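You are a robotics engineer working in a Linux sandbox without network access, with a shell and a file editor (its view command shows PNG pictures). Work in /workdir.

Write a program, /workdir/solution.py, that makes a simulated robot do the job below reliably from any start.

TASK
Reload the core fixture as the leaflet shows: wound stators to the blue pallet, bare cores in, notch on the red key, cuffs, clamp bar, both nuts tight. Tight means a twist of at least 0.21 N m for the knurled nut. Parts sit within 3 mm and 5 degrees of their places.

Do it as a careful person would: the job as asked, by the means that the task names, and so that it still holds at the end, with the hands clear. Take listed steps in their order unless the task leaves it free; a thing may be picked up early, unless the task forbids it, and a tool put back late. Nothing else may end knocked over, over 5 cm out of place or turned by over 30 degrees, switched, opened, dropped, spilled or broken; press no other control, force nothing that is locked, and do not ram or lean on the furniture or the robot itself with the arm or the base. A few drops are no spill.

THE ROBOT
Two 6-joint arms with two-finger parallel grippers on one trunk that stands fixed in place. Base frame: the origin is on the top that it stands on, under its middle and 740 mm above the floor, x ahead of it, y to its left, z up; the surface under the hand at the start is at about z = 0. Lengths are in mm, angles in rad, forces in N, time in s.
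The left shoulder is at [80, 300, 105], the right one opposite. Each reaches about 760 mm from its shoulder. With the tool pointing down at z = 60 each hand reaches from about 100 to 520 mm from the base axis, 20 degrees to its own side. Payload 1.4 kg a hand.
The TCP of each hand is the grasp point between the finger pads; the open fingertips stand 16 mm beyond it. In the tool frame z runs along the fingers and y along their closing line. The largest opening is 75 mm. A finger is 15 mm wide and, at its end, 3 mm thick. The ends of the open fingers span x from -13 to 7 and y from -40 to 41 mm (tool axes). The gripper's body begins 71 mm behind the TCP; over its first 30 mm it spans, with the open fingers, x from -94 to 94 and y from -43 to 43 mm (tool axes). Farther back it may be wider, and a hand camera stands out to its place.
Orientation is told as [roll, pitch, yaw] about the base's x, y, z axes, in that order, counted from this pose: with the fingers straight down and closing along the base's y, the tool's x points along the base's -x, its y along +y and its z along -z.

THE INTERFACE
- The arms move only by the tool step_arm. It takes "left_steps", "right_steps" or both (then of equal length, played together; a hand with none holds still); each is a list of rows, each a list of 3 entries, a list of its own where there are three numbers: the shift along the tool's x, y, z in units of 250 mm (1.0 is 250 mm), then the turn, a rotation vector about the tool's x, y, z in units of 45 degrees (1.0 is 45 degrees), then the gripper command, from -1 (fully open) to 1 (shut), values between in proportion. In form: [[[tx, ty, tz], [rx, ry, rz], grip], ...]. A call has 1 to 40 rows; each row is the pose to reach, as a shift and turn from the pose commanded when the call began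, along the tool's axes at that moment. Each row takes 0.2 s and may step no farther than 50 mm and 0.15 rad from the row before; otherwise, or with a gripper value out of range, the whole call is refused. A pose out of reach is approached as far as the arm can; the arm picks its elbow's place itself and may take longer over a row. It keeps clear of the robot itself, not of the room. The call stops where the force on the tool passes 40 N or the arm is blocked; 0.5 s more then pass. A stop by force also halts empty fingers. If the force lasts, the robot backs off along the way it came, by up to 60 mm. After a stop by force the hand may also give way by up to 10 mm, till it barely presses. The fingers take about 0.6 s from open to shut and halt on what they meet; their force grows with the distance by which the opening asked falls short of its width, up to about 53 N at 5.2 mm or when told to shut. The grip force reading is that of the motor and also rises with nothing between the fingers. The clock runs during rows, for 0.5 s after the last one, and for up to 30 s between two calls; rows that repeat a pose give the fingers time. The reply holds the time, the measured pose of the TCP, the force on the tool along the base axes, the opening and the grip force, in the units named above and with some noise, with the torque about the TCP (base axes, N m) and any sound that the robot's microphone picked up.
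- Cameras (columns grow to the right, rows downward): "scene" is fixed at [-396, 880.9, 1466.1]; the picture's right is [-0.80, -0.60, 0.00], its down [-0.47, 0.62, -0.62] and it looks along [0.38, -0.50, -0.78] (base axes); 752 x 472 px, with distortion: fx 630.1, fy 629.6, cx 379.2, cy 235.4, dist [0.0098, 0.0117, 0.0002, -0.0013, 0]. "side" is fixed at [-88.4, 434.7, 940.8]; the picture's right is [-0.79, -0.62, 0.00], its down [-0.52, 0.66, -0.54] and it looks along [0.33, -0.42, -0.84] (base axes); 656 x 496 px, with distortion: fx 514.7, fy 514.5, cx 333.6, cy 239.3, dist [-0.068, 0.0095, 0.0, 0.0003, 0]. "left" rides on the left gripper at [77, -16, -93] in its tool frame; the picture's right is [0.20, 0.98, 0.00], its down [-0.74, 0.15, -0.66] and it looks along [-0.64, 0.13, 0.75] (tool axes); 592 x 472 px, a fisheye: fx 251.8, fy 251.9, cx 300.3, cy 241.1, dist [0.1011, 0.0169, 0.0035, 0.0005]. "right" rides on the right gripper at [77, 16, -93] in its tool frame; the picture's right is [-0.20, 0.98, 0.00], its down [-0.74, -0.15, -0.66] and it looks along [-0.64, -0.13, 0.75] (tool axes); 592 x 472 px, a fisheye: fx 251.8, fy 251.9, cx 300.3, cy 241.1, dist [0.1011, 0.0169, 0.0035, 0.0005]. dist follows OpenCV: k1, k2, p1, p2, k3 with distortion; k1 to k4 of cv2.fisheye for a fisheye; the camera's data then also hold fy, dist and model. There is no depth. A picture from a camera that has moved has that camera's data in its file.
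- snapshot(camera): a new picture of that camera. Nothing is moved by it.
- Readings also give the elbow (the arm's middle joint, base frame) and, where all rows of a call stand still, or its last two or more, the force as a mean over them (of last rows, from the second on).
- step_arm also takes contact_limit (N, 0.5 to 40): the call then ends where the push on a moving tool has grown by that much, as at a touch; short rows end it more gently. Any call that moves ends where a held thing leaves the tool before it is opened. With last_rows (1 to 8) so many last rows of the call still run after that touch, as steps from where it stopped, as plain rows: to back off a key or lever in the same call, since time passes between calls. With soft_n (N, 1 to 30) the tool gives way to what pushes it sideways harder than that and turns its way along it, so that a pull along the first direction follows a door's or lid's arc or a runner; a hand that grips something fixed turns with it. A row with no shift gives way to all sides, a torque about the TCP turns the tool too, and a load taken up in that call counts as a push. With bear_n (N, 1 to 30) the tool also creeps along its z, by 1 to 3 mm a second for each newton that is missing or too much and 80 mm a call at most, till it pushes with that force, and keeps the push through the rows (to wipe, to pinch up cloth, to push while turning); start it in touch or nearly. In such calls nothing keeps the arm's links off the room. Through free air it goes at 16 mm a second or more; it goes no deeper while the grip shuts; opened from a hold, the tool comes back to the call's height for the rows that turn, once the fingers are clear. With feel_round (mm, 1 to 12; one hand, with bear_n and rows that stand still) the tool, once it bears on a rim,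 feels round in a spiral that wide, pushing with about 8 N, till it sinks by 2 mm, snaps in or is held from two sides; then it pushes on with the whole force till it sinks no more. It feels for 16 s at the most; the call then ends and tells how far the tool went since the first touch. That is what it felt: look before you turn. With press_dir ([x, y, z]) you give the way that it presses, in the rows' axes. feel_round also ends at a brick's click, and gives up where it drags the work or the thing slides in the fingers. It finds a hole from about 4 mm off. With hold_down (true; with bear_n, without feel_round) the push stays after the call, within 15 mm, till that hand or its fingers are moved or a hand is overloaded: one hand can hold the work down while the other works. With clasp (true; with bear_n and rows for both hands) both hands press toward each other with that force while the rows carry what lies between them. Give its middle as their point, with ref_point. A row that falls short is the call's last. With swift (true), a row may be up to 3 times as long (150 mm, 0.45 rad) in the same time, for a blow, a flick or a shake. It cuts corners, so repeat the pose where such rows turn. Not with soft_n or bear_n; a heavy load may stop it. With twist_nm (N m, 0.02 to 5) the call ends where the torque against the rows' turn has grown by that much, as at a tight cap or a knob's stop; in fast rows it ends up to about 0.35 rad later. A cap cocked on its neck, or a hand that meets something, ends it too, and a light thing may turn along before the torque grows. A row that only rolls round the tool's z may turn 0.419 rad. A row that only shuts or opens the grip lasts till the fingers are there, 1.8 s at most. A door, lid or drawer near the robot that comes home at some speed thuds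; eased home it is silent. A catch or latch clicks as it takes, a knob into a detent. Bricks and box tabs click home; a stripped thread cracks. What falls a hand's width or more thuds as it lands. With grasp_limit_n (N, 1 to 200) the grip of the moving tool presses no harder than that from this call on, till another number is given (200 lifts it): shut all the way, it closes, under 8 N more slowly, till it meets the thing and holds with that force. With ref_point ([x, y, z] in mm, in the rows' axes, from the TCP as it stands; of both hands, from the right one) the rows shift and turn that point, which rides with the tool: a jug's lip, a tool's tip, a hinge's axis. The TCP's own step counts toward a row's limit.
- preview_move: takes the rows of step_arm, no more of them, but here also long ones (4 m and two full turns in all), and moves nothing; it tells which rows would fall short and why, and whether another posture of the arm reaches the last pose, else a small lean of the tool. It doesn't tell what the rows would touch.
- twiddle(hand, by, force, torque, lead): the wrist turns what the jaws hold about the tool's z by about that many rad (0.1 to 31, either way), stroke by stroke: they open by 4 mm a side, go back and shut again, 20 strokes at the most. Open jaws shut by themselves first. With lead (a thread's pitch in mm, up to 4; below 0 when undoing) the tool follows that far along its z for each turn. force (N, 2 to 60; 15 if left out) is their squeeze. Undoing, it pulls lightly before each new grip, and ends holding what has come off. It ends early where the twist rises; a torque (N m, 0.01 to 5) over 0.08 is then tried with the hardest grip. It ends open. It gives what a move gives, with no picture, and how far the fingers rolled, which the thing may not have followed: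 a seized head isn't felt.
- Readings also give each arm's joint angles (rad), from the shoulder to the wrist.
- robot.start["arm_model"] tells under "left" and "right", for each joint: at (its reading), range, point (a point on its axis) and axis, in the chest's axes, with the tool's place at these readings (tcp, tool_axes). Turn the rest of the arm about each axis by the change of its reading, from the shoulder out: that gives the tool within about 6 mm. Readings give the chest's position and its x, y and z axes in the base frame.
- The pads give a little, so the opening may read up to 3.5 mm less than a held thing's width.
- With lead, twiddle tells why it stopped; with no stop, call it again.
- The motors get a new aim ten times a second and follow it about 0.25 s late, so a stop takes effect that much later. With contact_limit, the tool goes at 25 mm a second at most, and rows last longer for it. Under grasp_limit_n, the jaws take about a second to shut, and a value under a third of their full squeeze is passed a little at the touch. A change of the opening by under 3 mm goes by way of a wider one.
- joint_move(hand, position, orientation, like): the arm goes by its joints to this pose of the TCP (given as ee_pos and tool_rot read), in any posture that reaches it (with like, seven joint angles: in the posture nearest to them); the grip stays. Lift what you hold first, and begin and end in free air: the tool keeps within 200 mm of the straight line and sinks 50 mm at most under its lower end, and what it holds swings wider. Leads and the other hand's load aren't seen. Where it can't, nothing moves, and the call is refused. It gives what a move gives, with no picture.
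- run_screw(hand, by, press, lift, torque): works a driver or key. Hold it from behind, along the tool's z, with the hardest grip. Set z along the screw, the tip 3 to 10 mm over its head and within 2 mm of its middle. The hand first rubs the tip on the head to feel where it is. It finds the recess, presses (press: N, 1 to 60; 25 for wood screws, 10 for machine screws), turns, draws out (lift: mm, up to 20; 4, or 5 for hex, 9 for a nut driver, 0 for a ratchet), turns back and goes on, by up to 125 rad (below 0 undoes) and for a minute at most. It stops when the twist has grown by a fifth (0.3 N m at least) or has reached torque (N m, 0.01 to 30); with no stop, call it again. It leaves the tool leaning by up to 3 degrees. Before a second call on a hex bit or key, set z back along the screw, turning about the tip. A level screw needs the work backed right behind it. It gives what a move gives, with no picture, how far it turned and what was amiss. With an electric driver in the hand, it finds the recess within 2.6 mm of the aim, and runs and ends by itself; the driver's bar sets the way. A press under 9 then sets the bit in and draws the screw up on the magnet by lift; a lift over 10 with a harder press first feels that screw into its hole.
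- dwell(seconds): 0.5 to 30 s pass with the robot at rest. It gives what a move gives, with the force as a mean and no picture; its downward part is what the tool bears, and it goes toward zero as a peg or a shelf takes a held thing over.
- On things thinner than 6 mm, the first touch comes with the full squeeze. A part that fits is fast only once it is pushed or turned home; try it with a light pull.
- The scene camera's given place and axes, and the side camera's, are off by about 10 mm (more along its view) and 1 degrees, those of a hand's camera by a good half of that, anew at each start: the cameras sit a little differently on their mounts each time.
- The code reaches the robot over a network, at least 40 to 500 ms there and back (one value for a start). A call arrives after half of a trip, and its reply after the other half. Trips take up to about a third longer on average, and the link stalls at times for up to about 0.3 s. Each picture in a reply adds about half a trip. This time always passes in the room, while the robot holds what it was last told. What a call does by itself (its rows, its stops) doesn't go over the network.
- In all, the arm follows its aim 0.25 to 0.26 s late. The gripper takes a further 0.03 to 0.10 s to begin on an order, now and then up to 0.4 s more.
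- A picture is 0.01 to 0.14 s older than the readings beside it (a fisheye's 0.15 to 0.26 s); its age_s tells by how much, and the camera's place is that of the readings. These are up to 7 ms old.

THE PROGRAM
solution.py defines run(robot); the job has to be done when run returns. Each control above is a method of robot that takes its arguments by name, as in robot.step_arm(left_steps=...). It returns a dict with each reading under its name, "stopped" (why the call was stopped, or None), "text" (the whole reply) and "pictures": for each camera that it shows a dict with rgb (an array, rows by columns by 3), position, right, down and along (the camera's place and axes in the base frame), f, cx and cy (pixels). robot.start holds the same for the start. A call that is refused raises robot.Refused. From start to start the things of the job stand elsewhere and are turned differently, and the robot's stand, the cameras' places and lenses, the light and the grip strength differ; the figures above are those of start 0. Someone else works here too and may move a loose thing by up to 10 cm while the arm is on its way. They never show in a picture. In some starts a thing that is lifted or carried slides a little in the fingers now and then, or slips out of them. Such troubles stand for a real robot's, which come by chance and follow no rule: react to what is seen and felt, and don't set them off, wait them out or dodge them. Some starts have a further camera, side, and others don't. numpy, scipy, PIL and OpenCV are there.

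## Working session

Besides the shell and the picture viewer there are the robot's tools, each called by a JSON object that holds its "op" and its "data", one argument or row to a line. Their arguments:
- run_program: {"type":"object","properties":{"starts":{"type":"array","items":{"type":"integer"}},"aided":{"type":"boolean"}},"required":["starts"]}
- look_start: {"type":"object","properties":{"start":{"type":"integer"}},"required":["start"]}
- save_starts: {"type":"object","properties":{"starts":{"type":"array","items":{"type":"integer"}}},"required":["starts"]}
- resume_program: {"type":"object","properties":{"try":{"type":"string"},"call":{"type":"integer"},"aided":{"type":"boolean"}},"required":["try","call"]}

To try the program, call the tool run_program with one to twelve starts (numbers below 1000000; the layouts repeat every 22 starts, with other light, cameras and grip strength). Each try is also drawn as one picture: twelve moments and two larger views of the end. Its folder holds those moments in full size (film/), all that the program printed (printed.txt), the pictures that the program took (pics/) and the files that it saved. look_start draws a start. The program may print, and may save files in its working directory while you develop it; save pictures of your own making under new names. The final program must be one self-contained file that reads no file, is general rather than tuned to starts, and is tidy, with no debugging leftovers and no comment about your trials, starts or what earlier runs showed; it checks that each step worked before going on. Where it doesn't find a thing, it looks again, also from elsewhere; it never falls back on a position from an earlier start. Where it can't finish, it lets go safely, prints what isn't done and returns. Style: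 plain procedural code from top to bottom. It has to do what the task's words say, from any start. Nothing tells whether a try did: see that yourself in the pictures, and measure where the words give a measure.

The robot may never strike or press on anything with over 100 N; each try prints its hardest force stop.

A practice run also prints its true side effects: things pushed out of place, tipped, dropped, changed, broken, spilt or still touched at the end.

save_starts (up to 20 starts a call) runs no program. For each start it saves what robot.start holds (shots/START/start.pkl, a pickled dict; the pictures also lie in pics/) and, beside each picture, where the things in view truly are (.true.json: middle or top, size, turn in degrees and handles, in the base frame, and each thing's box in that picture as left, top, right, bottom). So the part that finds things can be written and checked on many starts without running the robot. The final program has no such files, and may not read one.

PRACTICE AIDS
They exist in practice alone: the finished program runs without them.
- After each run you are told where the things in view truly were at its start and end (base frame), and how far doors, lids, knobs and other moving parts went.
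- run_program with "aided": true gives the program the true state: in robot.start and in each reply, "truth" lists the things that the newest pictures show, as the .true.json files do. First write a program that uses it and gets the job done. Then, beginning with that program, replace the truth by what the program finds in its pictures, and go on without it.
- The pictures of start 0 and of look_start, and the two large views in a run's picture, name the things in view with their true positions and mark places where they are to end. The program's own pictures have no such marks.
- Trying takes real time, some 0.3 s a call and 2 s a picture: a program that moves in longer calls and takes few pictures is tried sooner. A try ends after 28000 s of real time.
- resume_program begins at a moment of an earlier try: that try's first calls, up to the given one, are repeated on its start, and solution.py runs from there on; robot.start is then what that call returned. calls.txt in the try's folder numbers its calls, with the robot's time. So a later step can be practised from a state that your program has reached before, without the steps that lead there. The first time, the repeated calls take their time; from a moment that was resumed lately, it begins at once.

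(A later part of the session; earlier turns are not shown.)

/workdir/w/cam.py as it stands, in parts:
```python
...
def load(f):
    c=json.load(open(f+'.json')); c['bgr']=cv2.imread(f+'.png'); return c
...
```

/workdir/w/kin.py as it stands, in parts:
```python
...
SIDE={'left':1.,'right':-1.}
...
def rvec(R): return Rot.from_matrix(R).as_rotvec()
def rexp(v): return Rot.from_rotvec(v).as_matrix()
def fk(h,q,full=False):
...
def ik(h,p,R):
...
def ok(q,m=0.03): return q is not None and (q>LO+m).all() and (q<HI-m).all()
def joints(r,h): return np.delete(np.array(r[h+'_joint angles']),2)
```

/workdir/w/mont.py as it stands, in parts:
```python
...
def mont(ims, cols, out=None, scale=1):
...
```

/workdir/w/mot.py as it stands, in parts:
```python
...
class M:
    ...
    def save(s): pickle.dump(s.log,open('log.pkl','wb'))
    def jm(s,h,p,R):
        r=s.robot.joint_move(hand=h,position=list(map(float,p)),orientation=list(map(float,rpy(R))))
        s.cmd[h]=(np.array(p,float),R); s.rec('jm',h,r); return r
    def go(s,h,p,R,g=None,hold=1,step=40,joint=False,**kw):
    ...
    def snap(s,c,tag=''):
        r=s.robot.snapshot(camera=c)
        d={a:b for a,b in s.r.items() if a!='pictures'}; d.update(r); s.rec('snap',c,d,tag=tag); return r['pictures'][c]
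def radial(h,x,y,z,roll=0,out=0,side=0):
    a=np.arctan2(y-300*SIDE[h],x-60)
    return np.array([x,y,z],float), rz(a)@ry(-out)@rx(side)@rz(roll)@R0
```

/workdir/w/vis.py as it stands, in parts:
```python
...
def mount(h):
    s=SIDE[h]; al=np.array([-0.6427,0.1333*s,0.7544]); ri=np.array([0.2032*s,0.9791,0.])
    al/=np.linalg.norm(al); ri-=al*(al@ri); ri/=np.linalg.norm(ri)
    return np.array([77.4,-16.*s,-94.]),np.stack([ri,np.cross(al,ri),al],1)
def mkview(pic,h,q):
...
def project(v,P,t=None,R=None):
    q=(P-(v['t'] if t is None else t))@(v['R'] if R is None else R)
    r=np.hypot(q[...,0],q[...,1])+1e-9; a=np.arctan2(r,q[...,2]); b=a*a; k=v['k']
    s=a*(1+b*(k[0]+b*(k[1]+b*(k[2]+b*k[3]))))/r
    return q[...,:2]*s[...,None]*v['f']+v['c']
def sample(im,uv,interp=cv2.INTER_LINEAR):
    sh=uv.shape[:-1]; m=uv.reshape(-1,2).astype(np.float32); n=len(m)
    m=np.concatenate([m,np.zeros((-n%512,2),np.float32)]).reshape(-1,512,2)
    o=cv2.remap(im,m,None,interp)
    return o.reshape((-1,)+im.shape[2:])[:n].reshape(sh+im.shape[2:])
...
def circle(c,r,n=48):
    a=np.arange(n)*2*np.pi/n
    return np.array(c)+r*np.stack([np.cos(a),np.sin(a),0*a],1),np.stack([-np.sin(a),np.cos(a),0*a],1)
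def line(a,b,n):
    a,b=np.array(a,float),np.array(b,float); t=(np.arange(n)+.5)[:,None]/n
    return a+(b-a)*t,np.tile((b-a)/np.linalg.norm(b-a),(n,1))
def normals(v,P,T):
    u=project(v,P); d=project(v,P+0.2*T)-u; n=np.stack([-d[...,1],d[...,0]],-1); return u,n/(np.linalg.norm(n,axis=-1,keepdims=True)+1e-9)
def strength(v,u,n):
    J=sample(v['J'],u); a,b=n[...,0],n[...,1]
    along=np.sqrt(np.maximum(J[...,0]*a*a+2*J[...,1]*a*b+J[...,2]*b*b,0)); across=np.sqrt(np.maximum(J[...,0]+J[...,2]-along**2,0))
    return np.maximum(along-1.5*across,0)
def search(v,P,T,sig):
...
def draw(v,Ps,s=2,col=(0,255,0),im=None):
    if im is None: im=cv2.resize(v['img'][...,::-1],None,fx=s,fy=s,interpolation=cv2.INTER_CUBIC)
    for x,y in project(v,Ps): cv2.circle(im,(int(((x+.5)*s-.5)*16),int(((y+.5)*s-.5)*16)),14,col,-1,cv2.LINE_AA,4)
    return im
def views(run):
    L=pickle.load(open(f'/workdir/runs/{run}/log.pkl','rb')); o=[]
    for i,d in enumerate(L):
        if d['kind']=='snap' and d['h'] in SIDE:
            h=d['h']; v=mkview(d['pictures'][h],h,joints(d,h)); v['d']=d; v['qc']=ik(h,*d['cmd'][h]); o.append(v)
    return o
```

```bash
cd /workdir/w; cat ../runs/006*/printed.txt | cut -c1-300|head -5; python3 -c "
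from vis import *; from mont import mont
V=views('006_start0')
gam=lambda v:(255*(v['img'][::-1,::-1,::-1]/255)**0.6).astype(np.uint8)
mont([gam(v) for v in V[8:]],3,'a.png',1.0)
def fin(v):
    im=cv2.resize((255*(v['img'][170:420,100:520,::-1]/255)**0.55).astype(np.uint8),None,fx=2.2,fy=2.2,interpolation=cv2.INTER_CUBIC)
    for x in range(100,520,20):
        cv2.putText(im,str(x),(int((x-100+.5)*2.2)-10,10),0,0.35,(0,255,0),1)
        for y in range(180,420,20): cv2.circle(im,(int((x-100+.5)*2.2),int((y-170+.5)*2.2)),1,(0,255,0),-1)
    for y in range(180,420,20): cv2.putText(im,str(y),(0,int((y-170+.5)*2.2)+3),0,0.35,(0,255,0),1)
    return im
mont([fin(V[i]) for i in (0,3,4,7)],2,'b.png')
print([v['d'][v['h']+'_gripper_width'] for v in V[:8]],[v['d'][v['h']+'_grasp_force'] for v in V[:8]])
"
```

```text
[75.0, 49.0, 22.8, 0.0, 75.0, 48.7, 23.1, 0.0] [0.0, 0.1, 0.1, 40.7, 0.1, 0.0, 0.1, 41.2]
```

View /workdir/w/a.png

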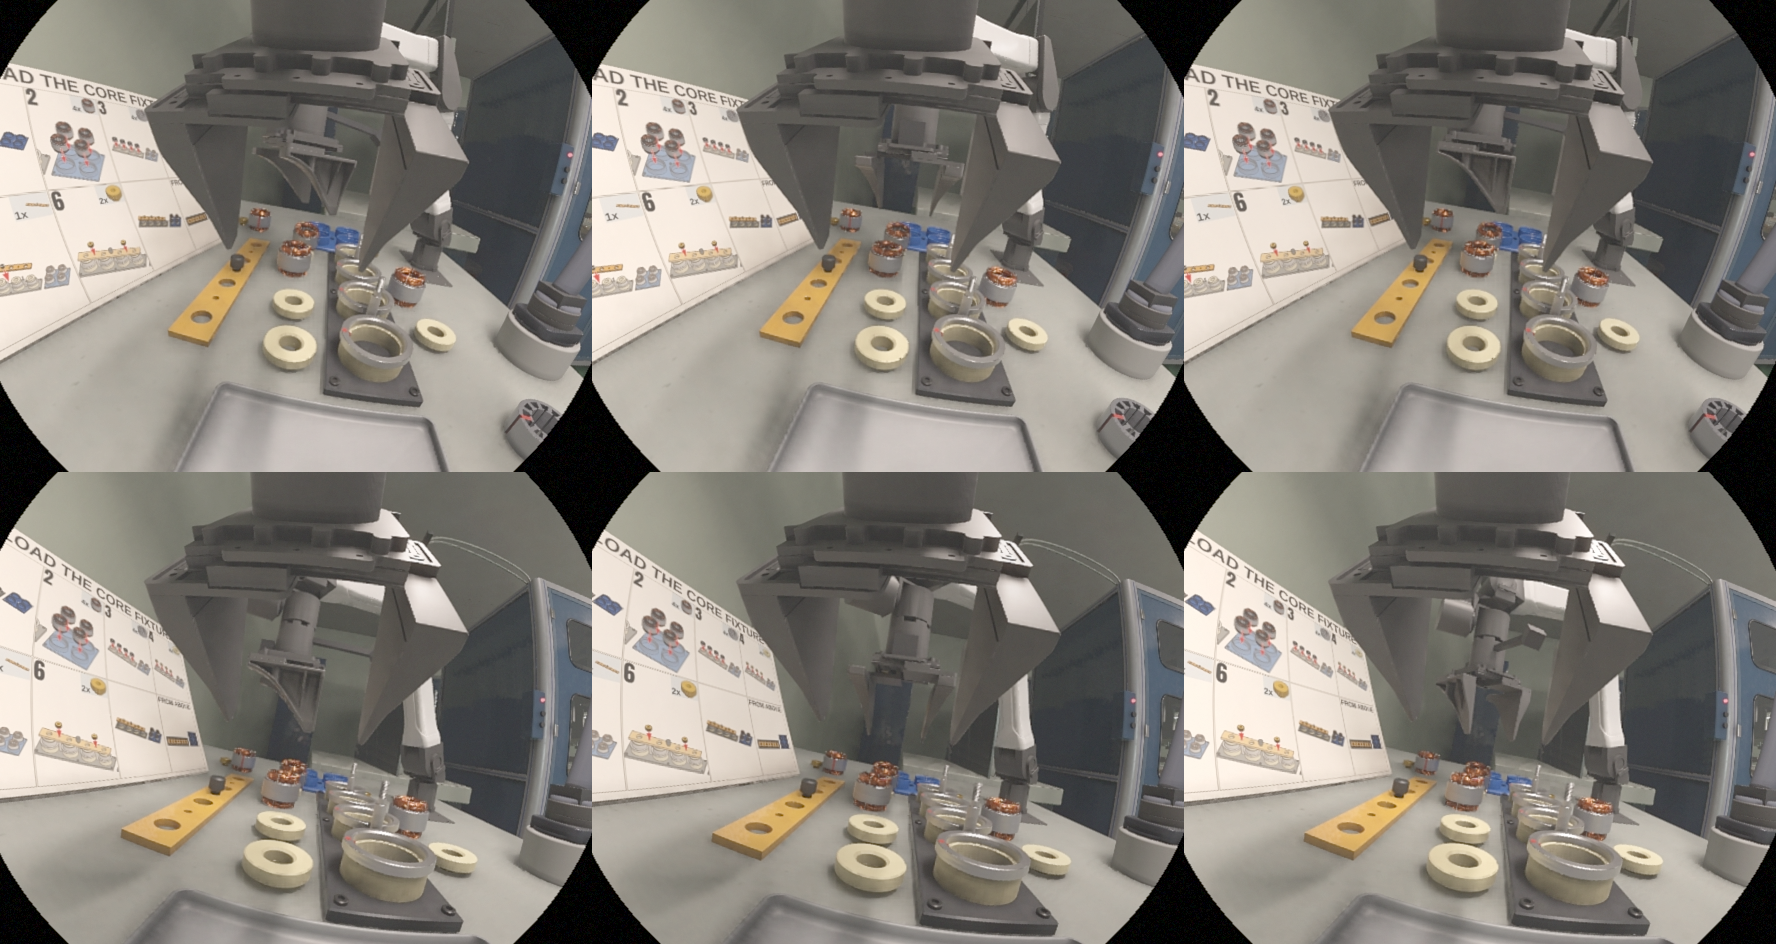

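View /workdir/w/b.png

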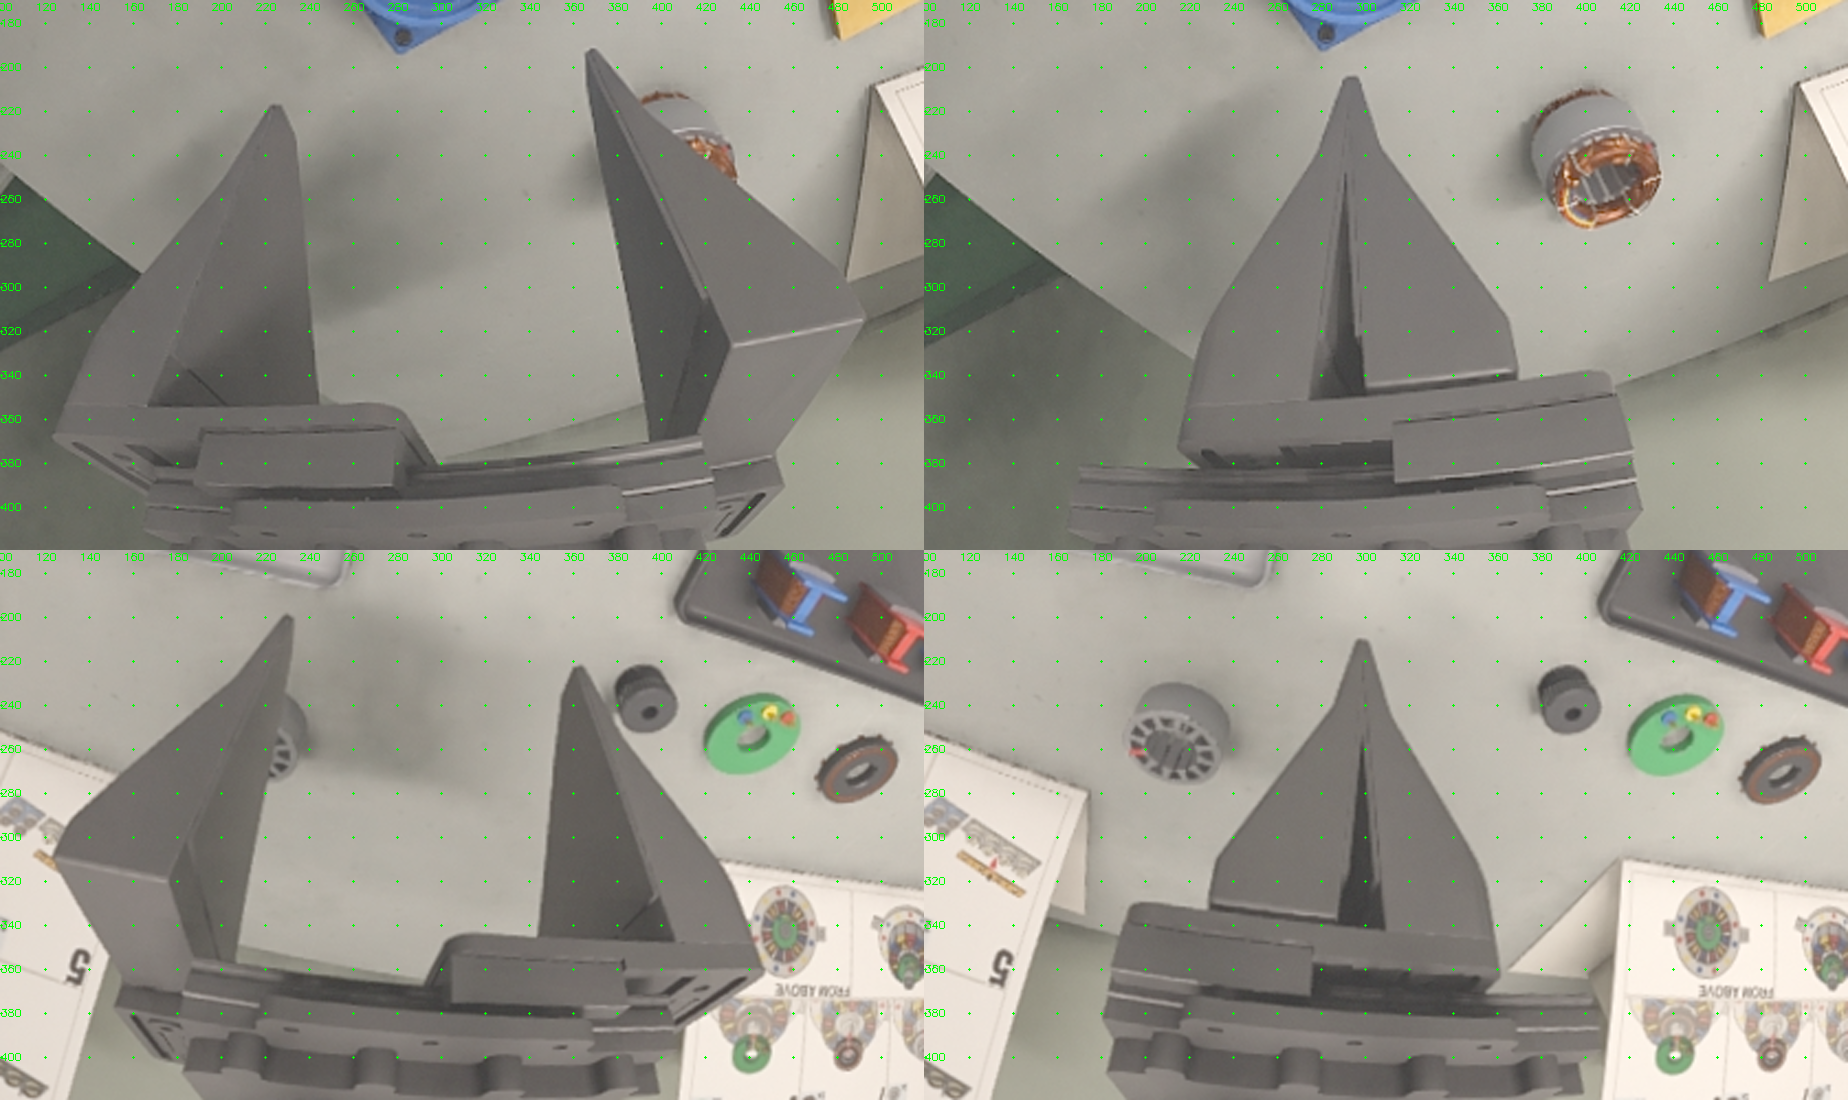

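```bash
cd /workdir/w; cat > f0.py <<'E'
from vis import *; from mont import mont
ims=[]
for run in ('006_start0','006_start2','006_start4'):
  V=views(run)
  for i,ax in ((10,0),(12,1)):
    v=V[i]; p,R=fk('right',joints(v['d'],'right'))
    a,z=np.meshgrid(np.arange(-110,110,.4),np.arange(-170,40,.4))
    P=p+a[...,None]*R[:,ax]+z[...,None]*R[:,2]+(R[:,1]*38 if ax==0 else R[:,0]*0)
    im=sample(v['img'],project(v,P),cv2.INTER_CUBIC)[...,::-1]; im=(255*(im/255)**.55).astype(np.uint8).copy()
    for x in range(-100,110,20):
        cv2.putText(im,str(x),(int((x+110)*2.5)-10,10),0,0.35,(0,255,0),1)
        for y in range(-160,40,20): cv2.circle(im,(int((x+110)*2.5),int((y+170)*2.5)),1,(0,255,0),-1)
    for y in range(-160,40,20): cv2.putText(im,str(y),(0,int((y+170)*2.5)+3),0,0.35,(0,255,0),1)
    ims.append(im)
mont(ims[::2]+ims[1::2],3,'a.png')
E
python3 f0.py
```

```text
(no output)
```

View /workdir/w/a.png

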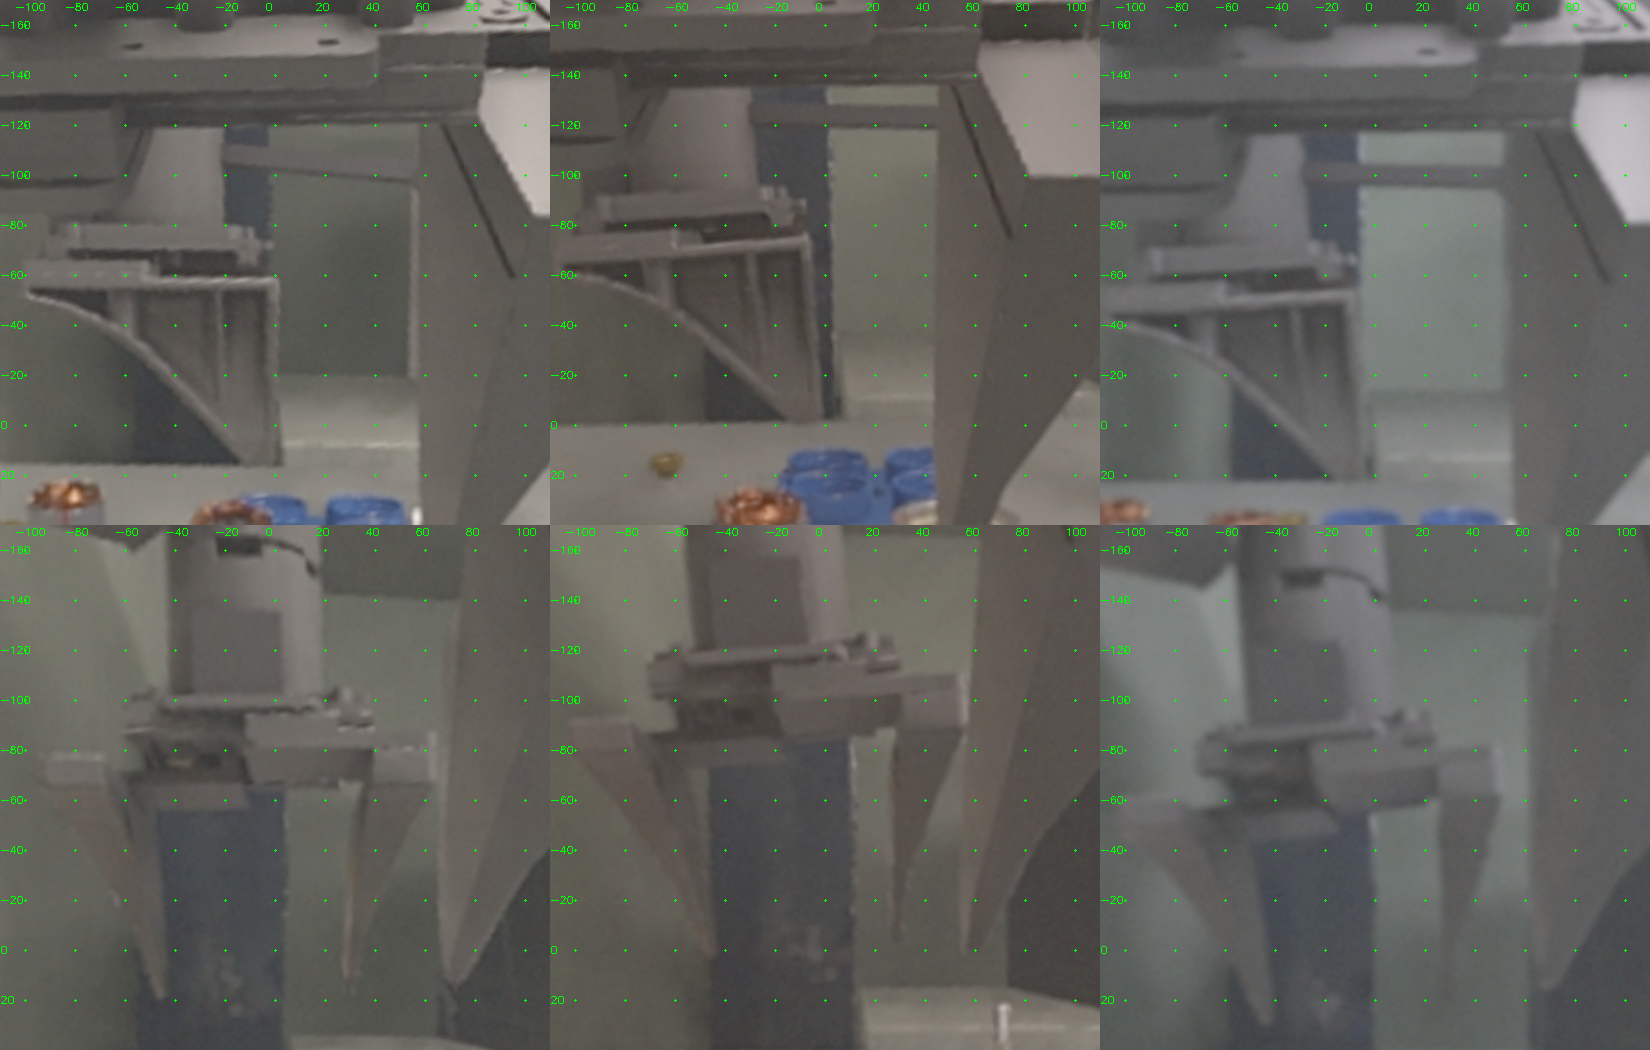

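```bash
cd /workdir/w; cat > f1.py <<'E'
from vis import *; from mont import mont
import glob
groups=[]
for s in (0,2,3,4):
    V=views(f'006_start{s}')
    groups+=[V[:4],V[4:8]]
for s in list(range(5,26))+[1,44,45]:
    d=pickle.load(open(f'../shots/{s}/start.pkl','rb'))
    for h in SIDE:
        v=mkview(d['pictures'][h],h,joints(d,h)); v['d']=d; groups.append([v])
for g in groups:
    for v in g: v['t'],v['R']=mount(v['h']); v['w']=v['d'][v['h']+'_gripper_width']; v['valid'][:]=1
# polylines in finger frame (x, outward t, z); finger 0 is on the camera's side
L=[(0,'o',[[7,2.5,15],[7,4.5,0],[7,24,-52]]),(1,'o',[[7,2.5,15],[7,4.5,0],[7,22,-45]]),
   (0,'i',[[-17,0,0],[-37,0,-20],[-60,0,-36]]),(1,'i',[[-17,0,0],[-37,0,-20],[-60,0,-36]]),
   (0,'t',[[7,0.3,16],[7,2,16]]),(1,'t',[[7,0.3,16],[7,2,16]]),(0,'b',[[7,25,-56],[-5,25,-67]]),(1,'b',[[7,23,-48],[7,25,-62]])]
X=np.concatenate([np.array(l[2],float) for l in L]); X0=X.copy()
def pts(X,v):
    P=[];T=[];k=0
    for f,kind,vs in L:
        sg=-SIDE[v['h']]*(1-2*f); A=X[k:k+len(vs)].copy(); k+=len(vs); A[:,1]=sg*(A[:,1]+v['w']/2)
        if kind=='i' and v['w']<40: continue
        if kind=='b' and (v['w']<70 or f==0): continue
        for a,b in zip(A,A[1:]):
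            p,t=line(a,b,3 if kind=='t' else 12); P.append(p); T.append(t)
    return np.concatenate(P),np.concatenate(T)
def tip(v):
    o=[]
    for f in (0,1):
        sg=-SIDE[v['h']]*(1-2*f); o.append(project(v,np.array([7,sg*(v['w']/2+1),16.])))
    return o
def cjac(v,P,u,n): return np.stack([((project(v,P,v['t']+e[:3],rexp(e[3:]/150)@v['R'])-u)*n).sum(1)/0.01 for e in np.eye(6)*0.01],1)
# coarse mount by grid
def coarse(g):
    D=np.stack(np.meshgrid(*[np.arange(-12,12.1,1)]*3),-1).reshape(-1,3); sc=0
    for v in g:
        P,T=pts(X,v); P,T=P[::2],T[::2]; u,n=normals(v,P,T); s=strength(v,project(v,P[None]-D[:,None]),n[None]); sc=sc+(s/(s+10)).sum(1)
    d=D[np.argmax(sc-0.002*len(g)*(D**2).sum(1))]
    for v in g: v['t']=v['t']+d
def step(groups,sig,geo=True):
    global X
    H=np.zeros((X.size,X.size)); b=np.zeros(X.size); keep=[]; rs=[]
    for g in groups:
        Jc=[];Jg=[];O=[];W=[]
        for v in g:
            P,T=pts(X,v); u,n,off,w=search(v,P,T,sig); w=w/(1+(off/(0.4*sig))**2)
            Jc.append(cjac(v,P,u,n)); O.append(off); W.append(w)
            Jg.append(np.stack([((project(v,pts(X+e.reshape(X.shape),v)[0])-u)*n).sum(1)/.01 for e in np.eye(X.size)*.01],1))
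        Jc,Jg,O,W=map(np.concatenate,(Jc,Jg,O,W)); v=g[0]; t0,R0_=mount(v['h']); x0=np.r_[v['t']-t0,rvec(v['R']@R0_.T)*150]
        pr=np.r_[[1/25]*3,[1/1.5**2]*3]*0.5
        Hc=(Jc.T*W)@Jc+np.diag(pr); bc=(Jc.T*W)@O-pr*x0; C=(Jc.T*W)@Jg
        H+=(Jg.T*W)@Jg-C.T@np.linalg.solve(Hc,C); b+=(Jg.T*W)@O-C.T@np.linalg.solve(Hc,bc); keep.append((Hc,bc,C)); rs.append((np.sqrt((W*O*O).sum()/W.sum()),W.mean()))
    dx=np.linalg.solve(H+np.eye(X.size)*0.05,b-0.05*(X-X0).ravel())*geo
    X=X+dx.reshape(X.shape)
    for g,(Hc,bc,C) in zip(groups,keep):
        x=np.linalg.solve(Hc,bc-C@dx)
        for v in g: v['t']=v['t']+x[:3]; v['R']=rexp(x[3:]/150)@v['R']
    print(sig,np.mean(rs,0))
for g in groups[:8]: coarse(g)
for sig in (6,6,5,4,3,3,2,2,1.5,1): step(groups[:8],sig)
for g in groups[8:]: coarse(g)
for sig in (3,2): step(groups,sig,False)
for sig in (2,2,1.5,1,1,1): step(groups,sig)
k=0
for f,kind,vs in L: print(f,kind,X[k:k+len(vs)].round(1).tolist()); k+=len(vs)
E=np.array([np.r_[g[0]['t']-mount(g[0]['h'])[0],rvec(g[0]['R']@mount(g[0]['h'])[1].T)*57.3] for g in groups]); print(E[:8]); print(E.mean(0),E.std(0))
mont([draw(v,pts(X,v)[0],2)[340:800,200:1040] for v in (groups[0][0],groups[1][0],groups[2][3],groups[9][0])],2,'a.png')
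E
time python3 f1.py
```

```text
6 [1.43 0.6 ]
6 [0.67 0.77]
5 [0.54 0.76]
4 [0.51 0.74]
3 [0.48 0.7 ]
3 [0.48 0.7 ]
2 [0.43 0.63]
2 [0.42 0.64]
1.5 [0.39 0.57]
1 [0.32 0.49]
3 [0.66 0.63]
2 [0.3  0.72]
2 [0.27 0.73]
2 [0.24 0.74]
1.5 [0.21 0.72]
1 [0.19 0.67]
1 [0.18 0.66]
1 [0.18 0.67]
0 o [[7.6, 2.1, 14.9], [7.9, 6.9, -13.2], [8.0, 22.9, -52.4]]
1 o [[8.3, 1.0, 14.7], [8.4, 5.8, -13.0], [8.4, 19.4, -46.1]]
0 i [[-17.9, 0.0, 0.8], [-36.9, 1.3, -20.0], [-55.7, 2.6, -39.9]]
1 i [[-18.0, -0.0, 0.9], [-36.8, 1.3, -20.2], [-56.0, 3.0, -39.7]]
0 t [[7.4, 1.9, 14.7], [7.0, 2.1, 15.9]]
1 t [[6.6, 0.9, 15.4], [6.2, 1.1, 16.0]]
0 b [[7.0, 25.0, -56.0], [-5.0, 25.0, -67.0]]
1 b [[7.4, 21.8, -48.1], [6.9, 22.5, -62.1]]
[[-2.64  1.47 -1.56 -0.1   0.27 -0.23]
 [ 8.06  0.2  -8.39  0.04 -0.36 -0.21]
 [ 1.91 -4.43  3.4  -0.33 -0.62 -0.04]
 [11.94 -4.42 -6.82  0.19  0.06  0.28]
 [-6.72  2.33  6.73 -0.28  0.1  -0.86]
 [-3.31  7.32 10.09 -0.12 -0.14 -0.15]
 [ 3.73 -0.3  -0.96 -0.28  0.13 -0.37]
 [ 8.8   1.23 -9.28  0.58 -0.27  0.17]]
[-0.57  0.62  1.62 -0.01  0.02 -0.09] [4.78 3.06 5.08 0.3  0.3  0.31]
real	0m54.378s
user	1m6.610s
sys	0m3.959s
```

View /workdir/w/a.png

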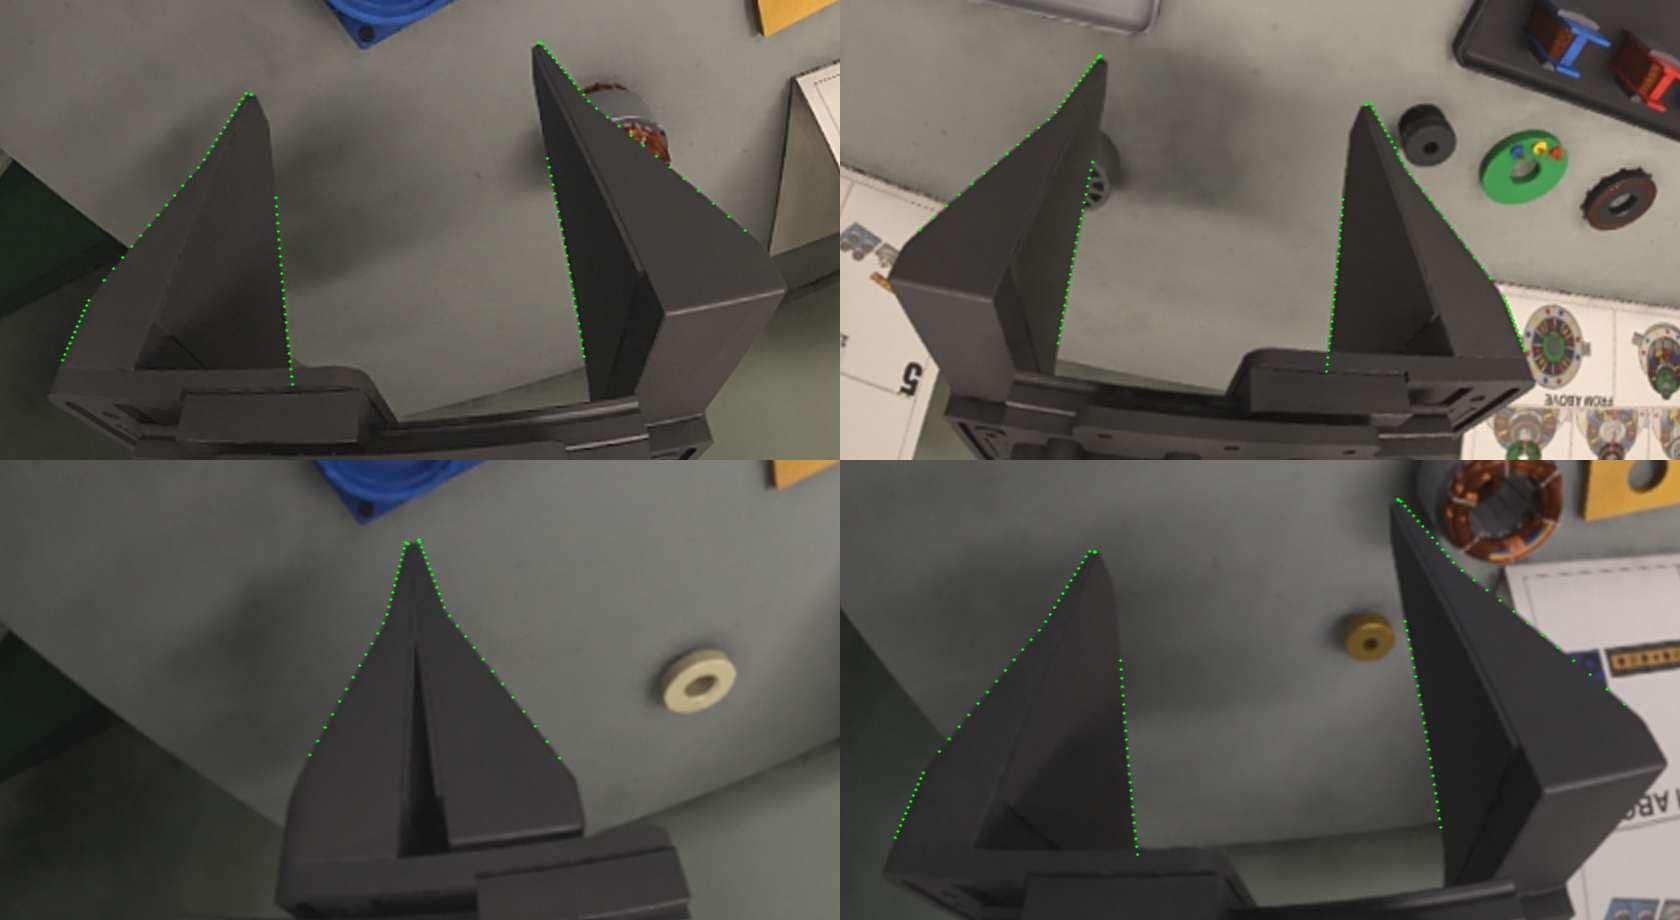

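```bash
cd /workdir/w
cat > surv.py <<'E'
from vis import *; from mot import radial
d=pickle.load(open('../shots/0/start.pkl','rb'))
h='right'; v=mkview(d['pictures'][h],h,joints(d,h)); valid=cv2.erode(v['valid'],np.ones((3,3)))
X,Y=np.meshgrid(np.arange(0,641,20),np.arange(-620,61,20)); P=np.stack([X.ravel(),Y.ravel(),X.ravel()*0+20.],1)
rad=np.hypot(P[:,0]-60,P[:,1]+300); P=P[(rad<590)&(rad>85)&(np.hypot(P[:,0],P[:,1])>90)&~((P[:,0]<70)&(P[:,1]<-170))]
mt,mR=mount(h); C=[]
def cover(p,R):
    t=p+R@mt; Rc=R@mR; ok=np.ones(len(P),bool)
    for o in ([30,0,0],[-30,0,0],[0,30,0],[0,-30,0]): ok&=sample(valid,project(v,P+o,t,Rc),cv2.INTER_NEAREST)>0
    D=P-t; L=np.linalg.norm(D,axis=1); c=-D[:,2]/L
    return ok*np.clip((252/L*c-0.25)/0.35,0,1)
for a in np.arange(-1.0,1.81,0.2):
  for r in range(130,460,40):
    for roll in np.arange(-1.9,1.91,0.475):
      for out in (0,.15,.3,.5):
        for side in (-.4,0,.4):
          x,y=60+r*np.cos(a),-300+r*np.sin(a)
          for z in (230,200,170,150,135):
            p,R=radial(h,x,y,z,roll,out,side); q=ik(h,p,R)
            if ok(q,.08): break
          else: continue
          B=p+np.array([[-94,40,-55],[-94,-40,-55],[90,0,-90],[-44,0,-166]])@R.T
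          if max(B[:,0].max(),p[0])>480 or min(np.hypot(B[:,0],B[:,1]).min(),np.hypot(x,y))<150 or B[:,1].max()>60: continue
          C.append((np.round([a,r,z,roll,out,side],2),cover(p,R),q))
A=np.array([c[1] for c in C]); print(A.shape)
for n in (4,5,6):
  best=None
  for seed in range(6):
    rng=np.random.default_rng(seed); S=list(rng.integers(len(C),size=n))
    for it in range(6):
        for k in range(n):
            o=A[S[:k]+S[k+1:]]; cur=o.max(0); M=np.maximum(A,cur); S[k]=(np.sqrt(M).sum(1)+0.15*np.minimum(A,cur).sum(1)).argmax()
    M=A[S].max(0); sc=np.sqrt(M).mean()
    if best is None or sc>best[0]: best=(sc,list(S),M)
  print(n,best[0],(best[2]<0.3).mean(),(np.sort(A[best[1]],0)[-2]>.3).mean())
  for k in sorted(best[1],key=lambda k:C[k][0][0]): print('  ',C[k][0].tolist(),C[k][2])
  print(P[best[2]<0.2][:,:2].astype(int).tolist()[:30])
E
time python3 surv.py
```

```text
(7088, 936)
4 0.9319294209662068 0.029914529914529916 0.46047008547008544
   [-0.4, 330.0, 230.0, 1.9, 0.3, -0.4] [-0.042  0.076  1.487  1.444  2.049 -1.514]
   [-0.2, 250.0, 230.0, -1.9, 0.3, 0.0] [-0.419 -0.313  1.719  1.442  1.507  1.691]
   [-0.0, 330.0, 230.0, -1.9, 0.3, 0.4] [-0.358  0.076  1.487  1.444  1.093  1.514]
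   [0.6, 290.0, 200.0, -1.9, 0.3, 0.4] [ 0.188 -0.078  1.762  1.352  1.086  1.453]
[[80, -620], [100, -620], [120, -620], [80, -600], [100, -600], [80, -580], [80, -560], [100, -560], [80, -540], [100, -540], [80, -520], [100, -520], [80, -500], [80, -480], [80, -460], [240, -360], [220, -340], [540, -340], [520, -320]]
5 0.9607409020092387 0.004273504273504274 0.6228632478632479
   [-0.6, 330.0, 230.0, 1.9, 0.3, -0.4] [-0.242  0.076  1.487  1.444  2.049 -1.514]
   [-0.4, 250.0, 200.0, -1.9, 0.3, 0.4] [-0.884 -0.203  1.867  1.41   1.08   1.371]
   [-0.2, 370.0, 230.0, 1.9, 0.3, -0.4] [ 0.115  0.22   1.321  1.445  2.043 -1.561]
   [-0.0, 330.0, 230.0, -1.9, 0.3, 0.4] [-0.358  0.076  1.487  1.444  1.093  1.514]
   [0.6, 290.0, 200.0, -1.9, 0.3, 0.4] [ 0.188 -0.078  1.762  1.352  1.086  1.453]
[[80, -620], [100, -620], [80, -600], [80, -580]]
6 0.9670885774297006 0.004273504273504274 0.7200854700854701
   [-0.6, 330.0, 230.0, 1.9, 0.3, -0.4] [-0.242  0.076  1.487  1.444  2.049 -1.514]
   [-0.4, 330.0, 230.0, -1.9, 0.3, 0.4] [-0.758  0.076  1.487  1.444  1.093  1.514]
   [-0.2, 370.0, 230.0, 1.9, 0.3, -0.4] [ 0.115  0.22   1.321  1.445  2.043 -1.561]
   [-0.2, 250.0, 200.0, -1.9, 0.3, 0.4] [-0.684 -0.203  1.867  1.41   1.08   1.371]
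   [-0.0, 370.0, 230.0, -1.9, 0.3, 0.4] [-0.315  0.22   1.321  1.445  1.099  1.561]
   [0.6, 290.0, 200.0, -1.9, 0.3, 0.4] [ 0.188 -0.078  1.762  1.352  1.086  1.453]
[[80, -620], [100, -620], [80, -600], [80, -580]]
real	0m39.840s
user	0m28.077s
sys	0m11.981s
```

```bash
cd /workdir; cat > solution.py <<'E'
import sys; sys.path.insert(0,'/workdir/w')
from mot import *
SURVEY=[(0.0,350,230,-1.9,.3,.4),(0.55,300,210,-1.9,.3,.4),(1.0,270,200,-1.9,.3,.4),(1.1,250,200,1.9,.3,-.4),(0.5,330,230,1.9,.3,-.4),(-0.15,370,230,1.9,.3,-.4),(-0.7,330,230,1.9,.3,-.4),(-0.5,270,200,-1.9,.3,.4)]
def run(robot):
    m=M(robot)
    for h in ('right','left'):
        s=SIDE[h]
        m.jm(h,*radial(h,350,300*s,180,0,0.2))
        for k,(a,r,z,roll,out,side) in enumerate([SURVEY[-1]]+SURVEY[:-1]):
            a*=-s; m.go(h,*radial(h,60+r*np.cos(a),300*s+r*np.sin(a),z,-s*roll,out,-s*side),joint=True,hold=2,g=1 if k==0 else -1); m.snap(h,'survey')
        m.go(h,*radial(h,250,480*s,200,0,0.3),joint=True)
    for d in m.log:
        if 'pictures' in d:
            for p in d['pictures'].values(): p['rgb']=np.array(p['rgb'])
    m.save()
E
python3 -c "
import sys; sys.path.insert(0,'w')
from solution import *
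for a,r,z,roll,out,side in SURVEY: print(ik('right',*radial('right',60+r*np.cos(a),-300+r*np.sin(a),z,roll,out,side)))"
```

```text
[-0.335  0.147  1.409  1.44   1.096  1.539]
[ 0.153 -0.04   1.686  1.382  1.088  1.47 ]
[ 0.555 -0.141  1.817  1.378  1.083  1.415]
[ 1.584 -0.203  1.867  1.41   2.062 -1.371]
[ 0.858  0.076  1.487  1.444  2.049 -1.514]
[ 0.165  0.22   1.321  1.445  2.043 -1.561]
[-0.342  0.076  1.487  1.444  2.049 -1.514]
[-0.945 -0.141  1.817  1.378  1.083  1.415]
```

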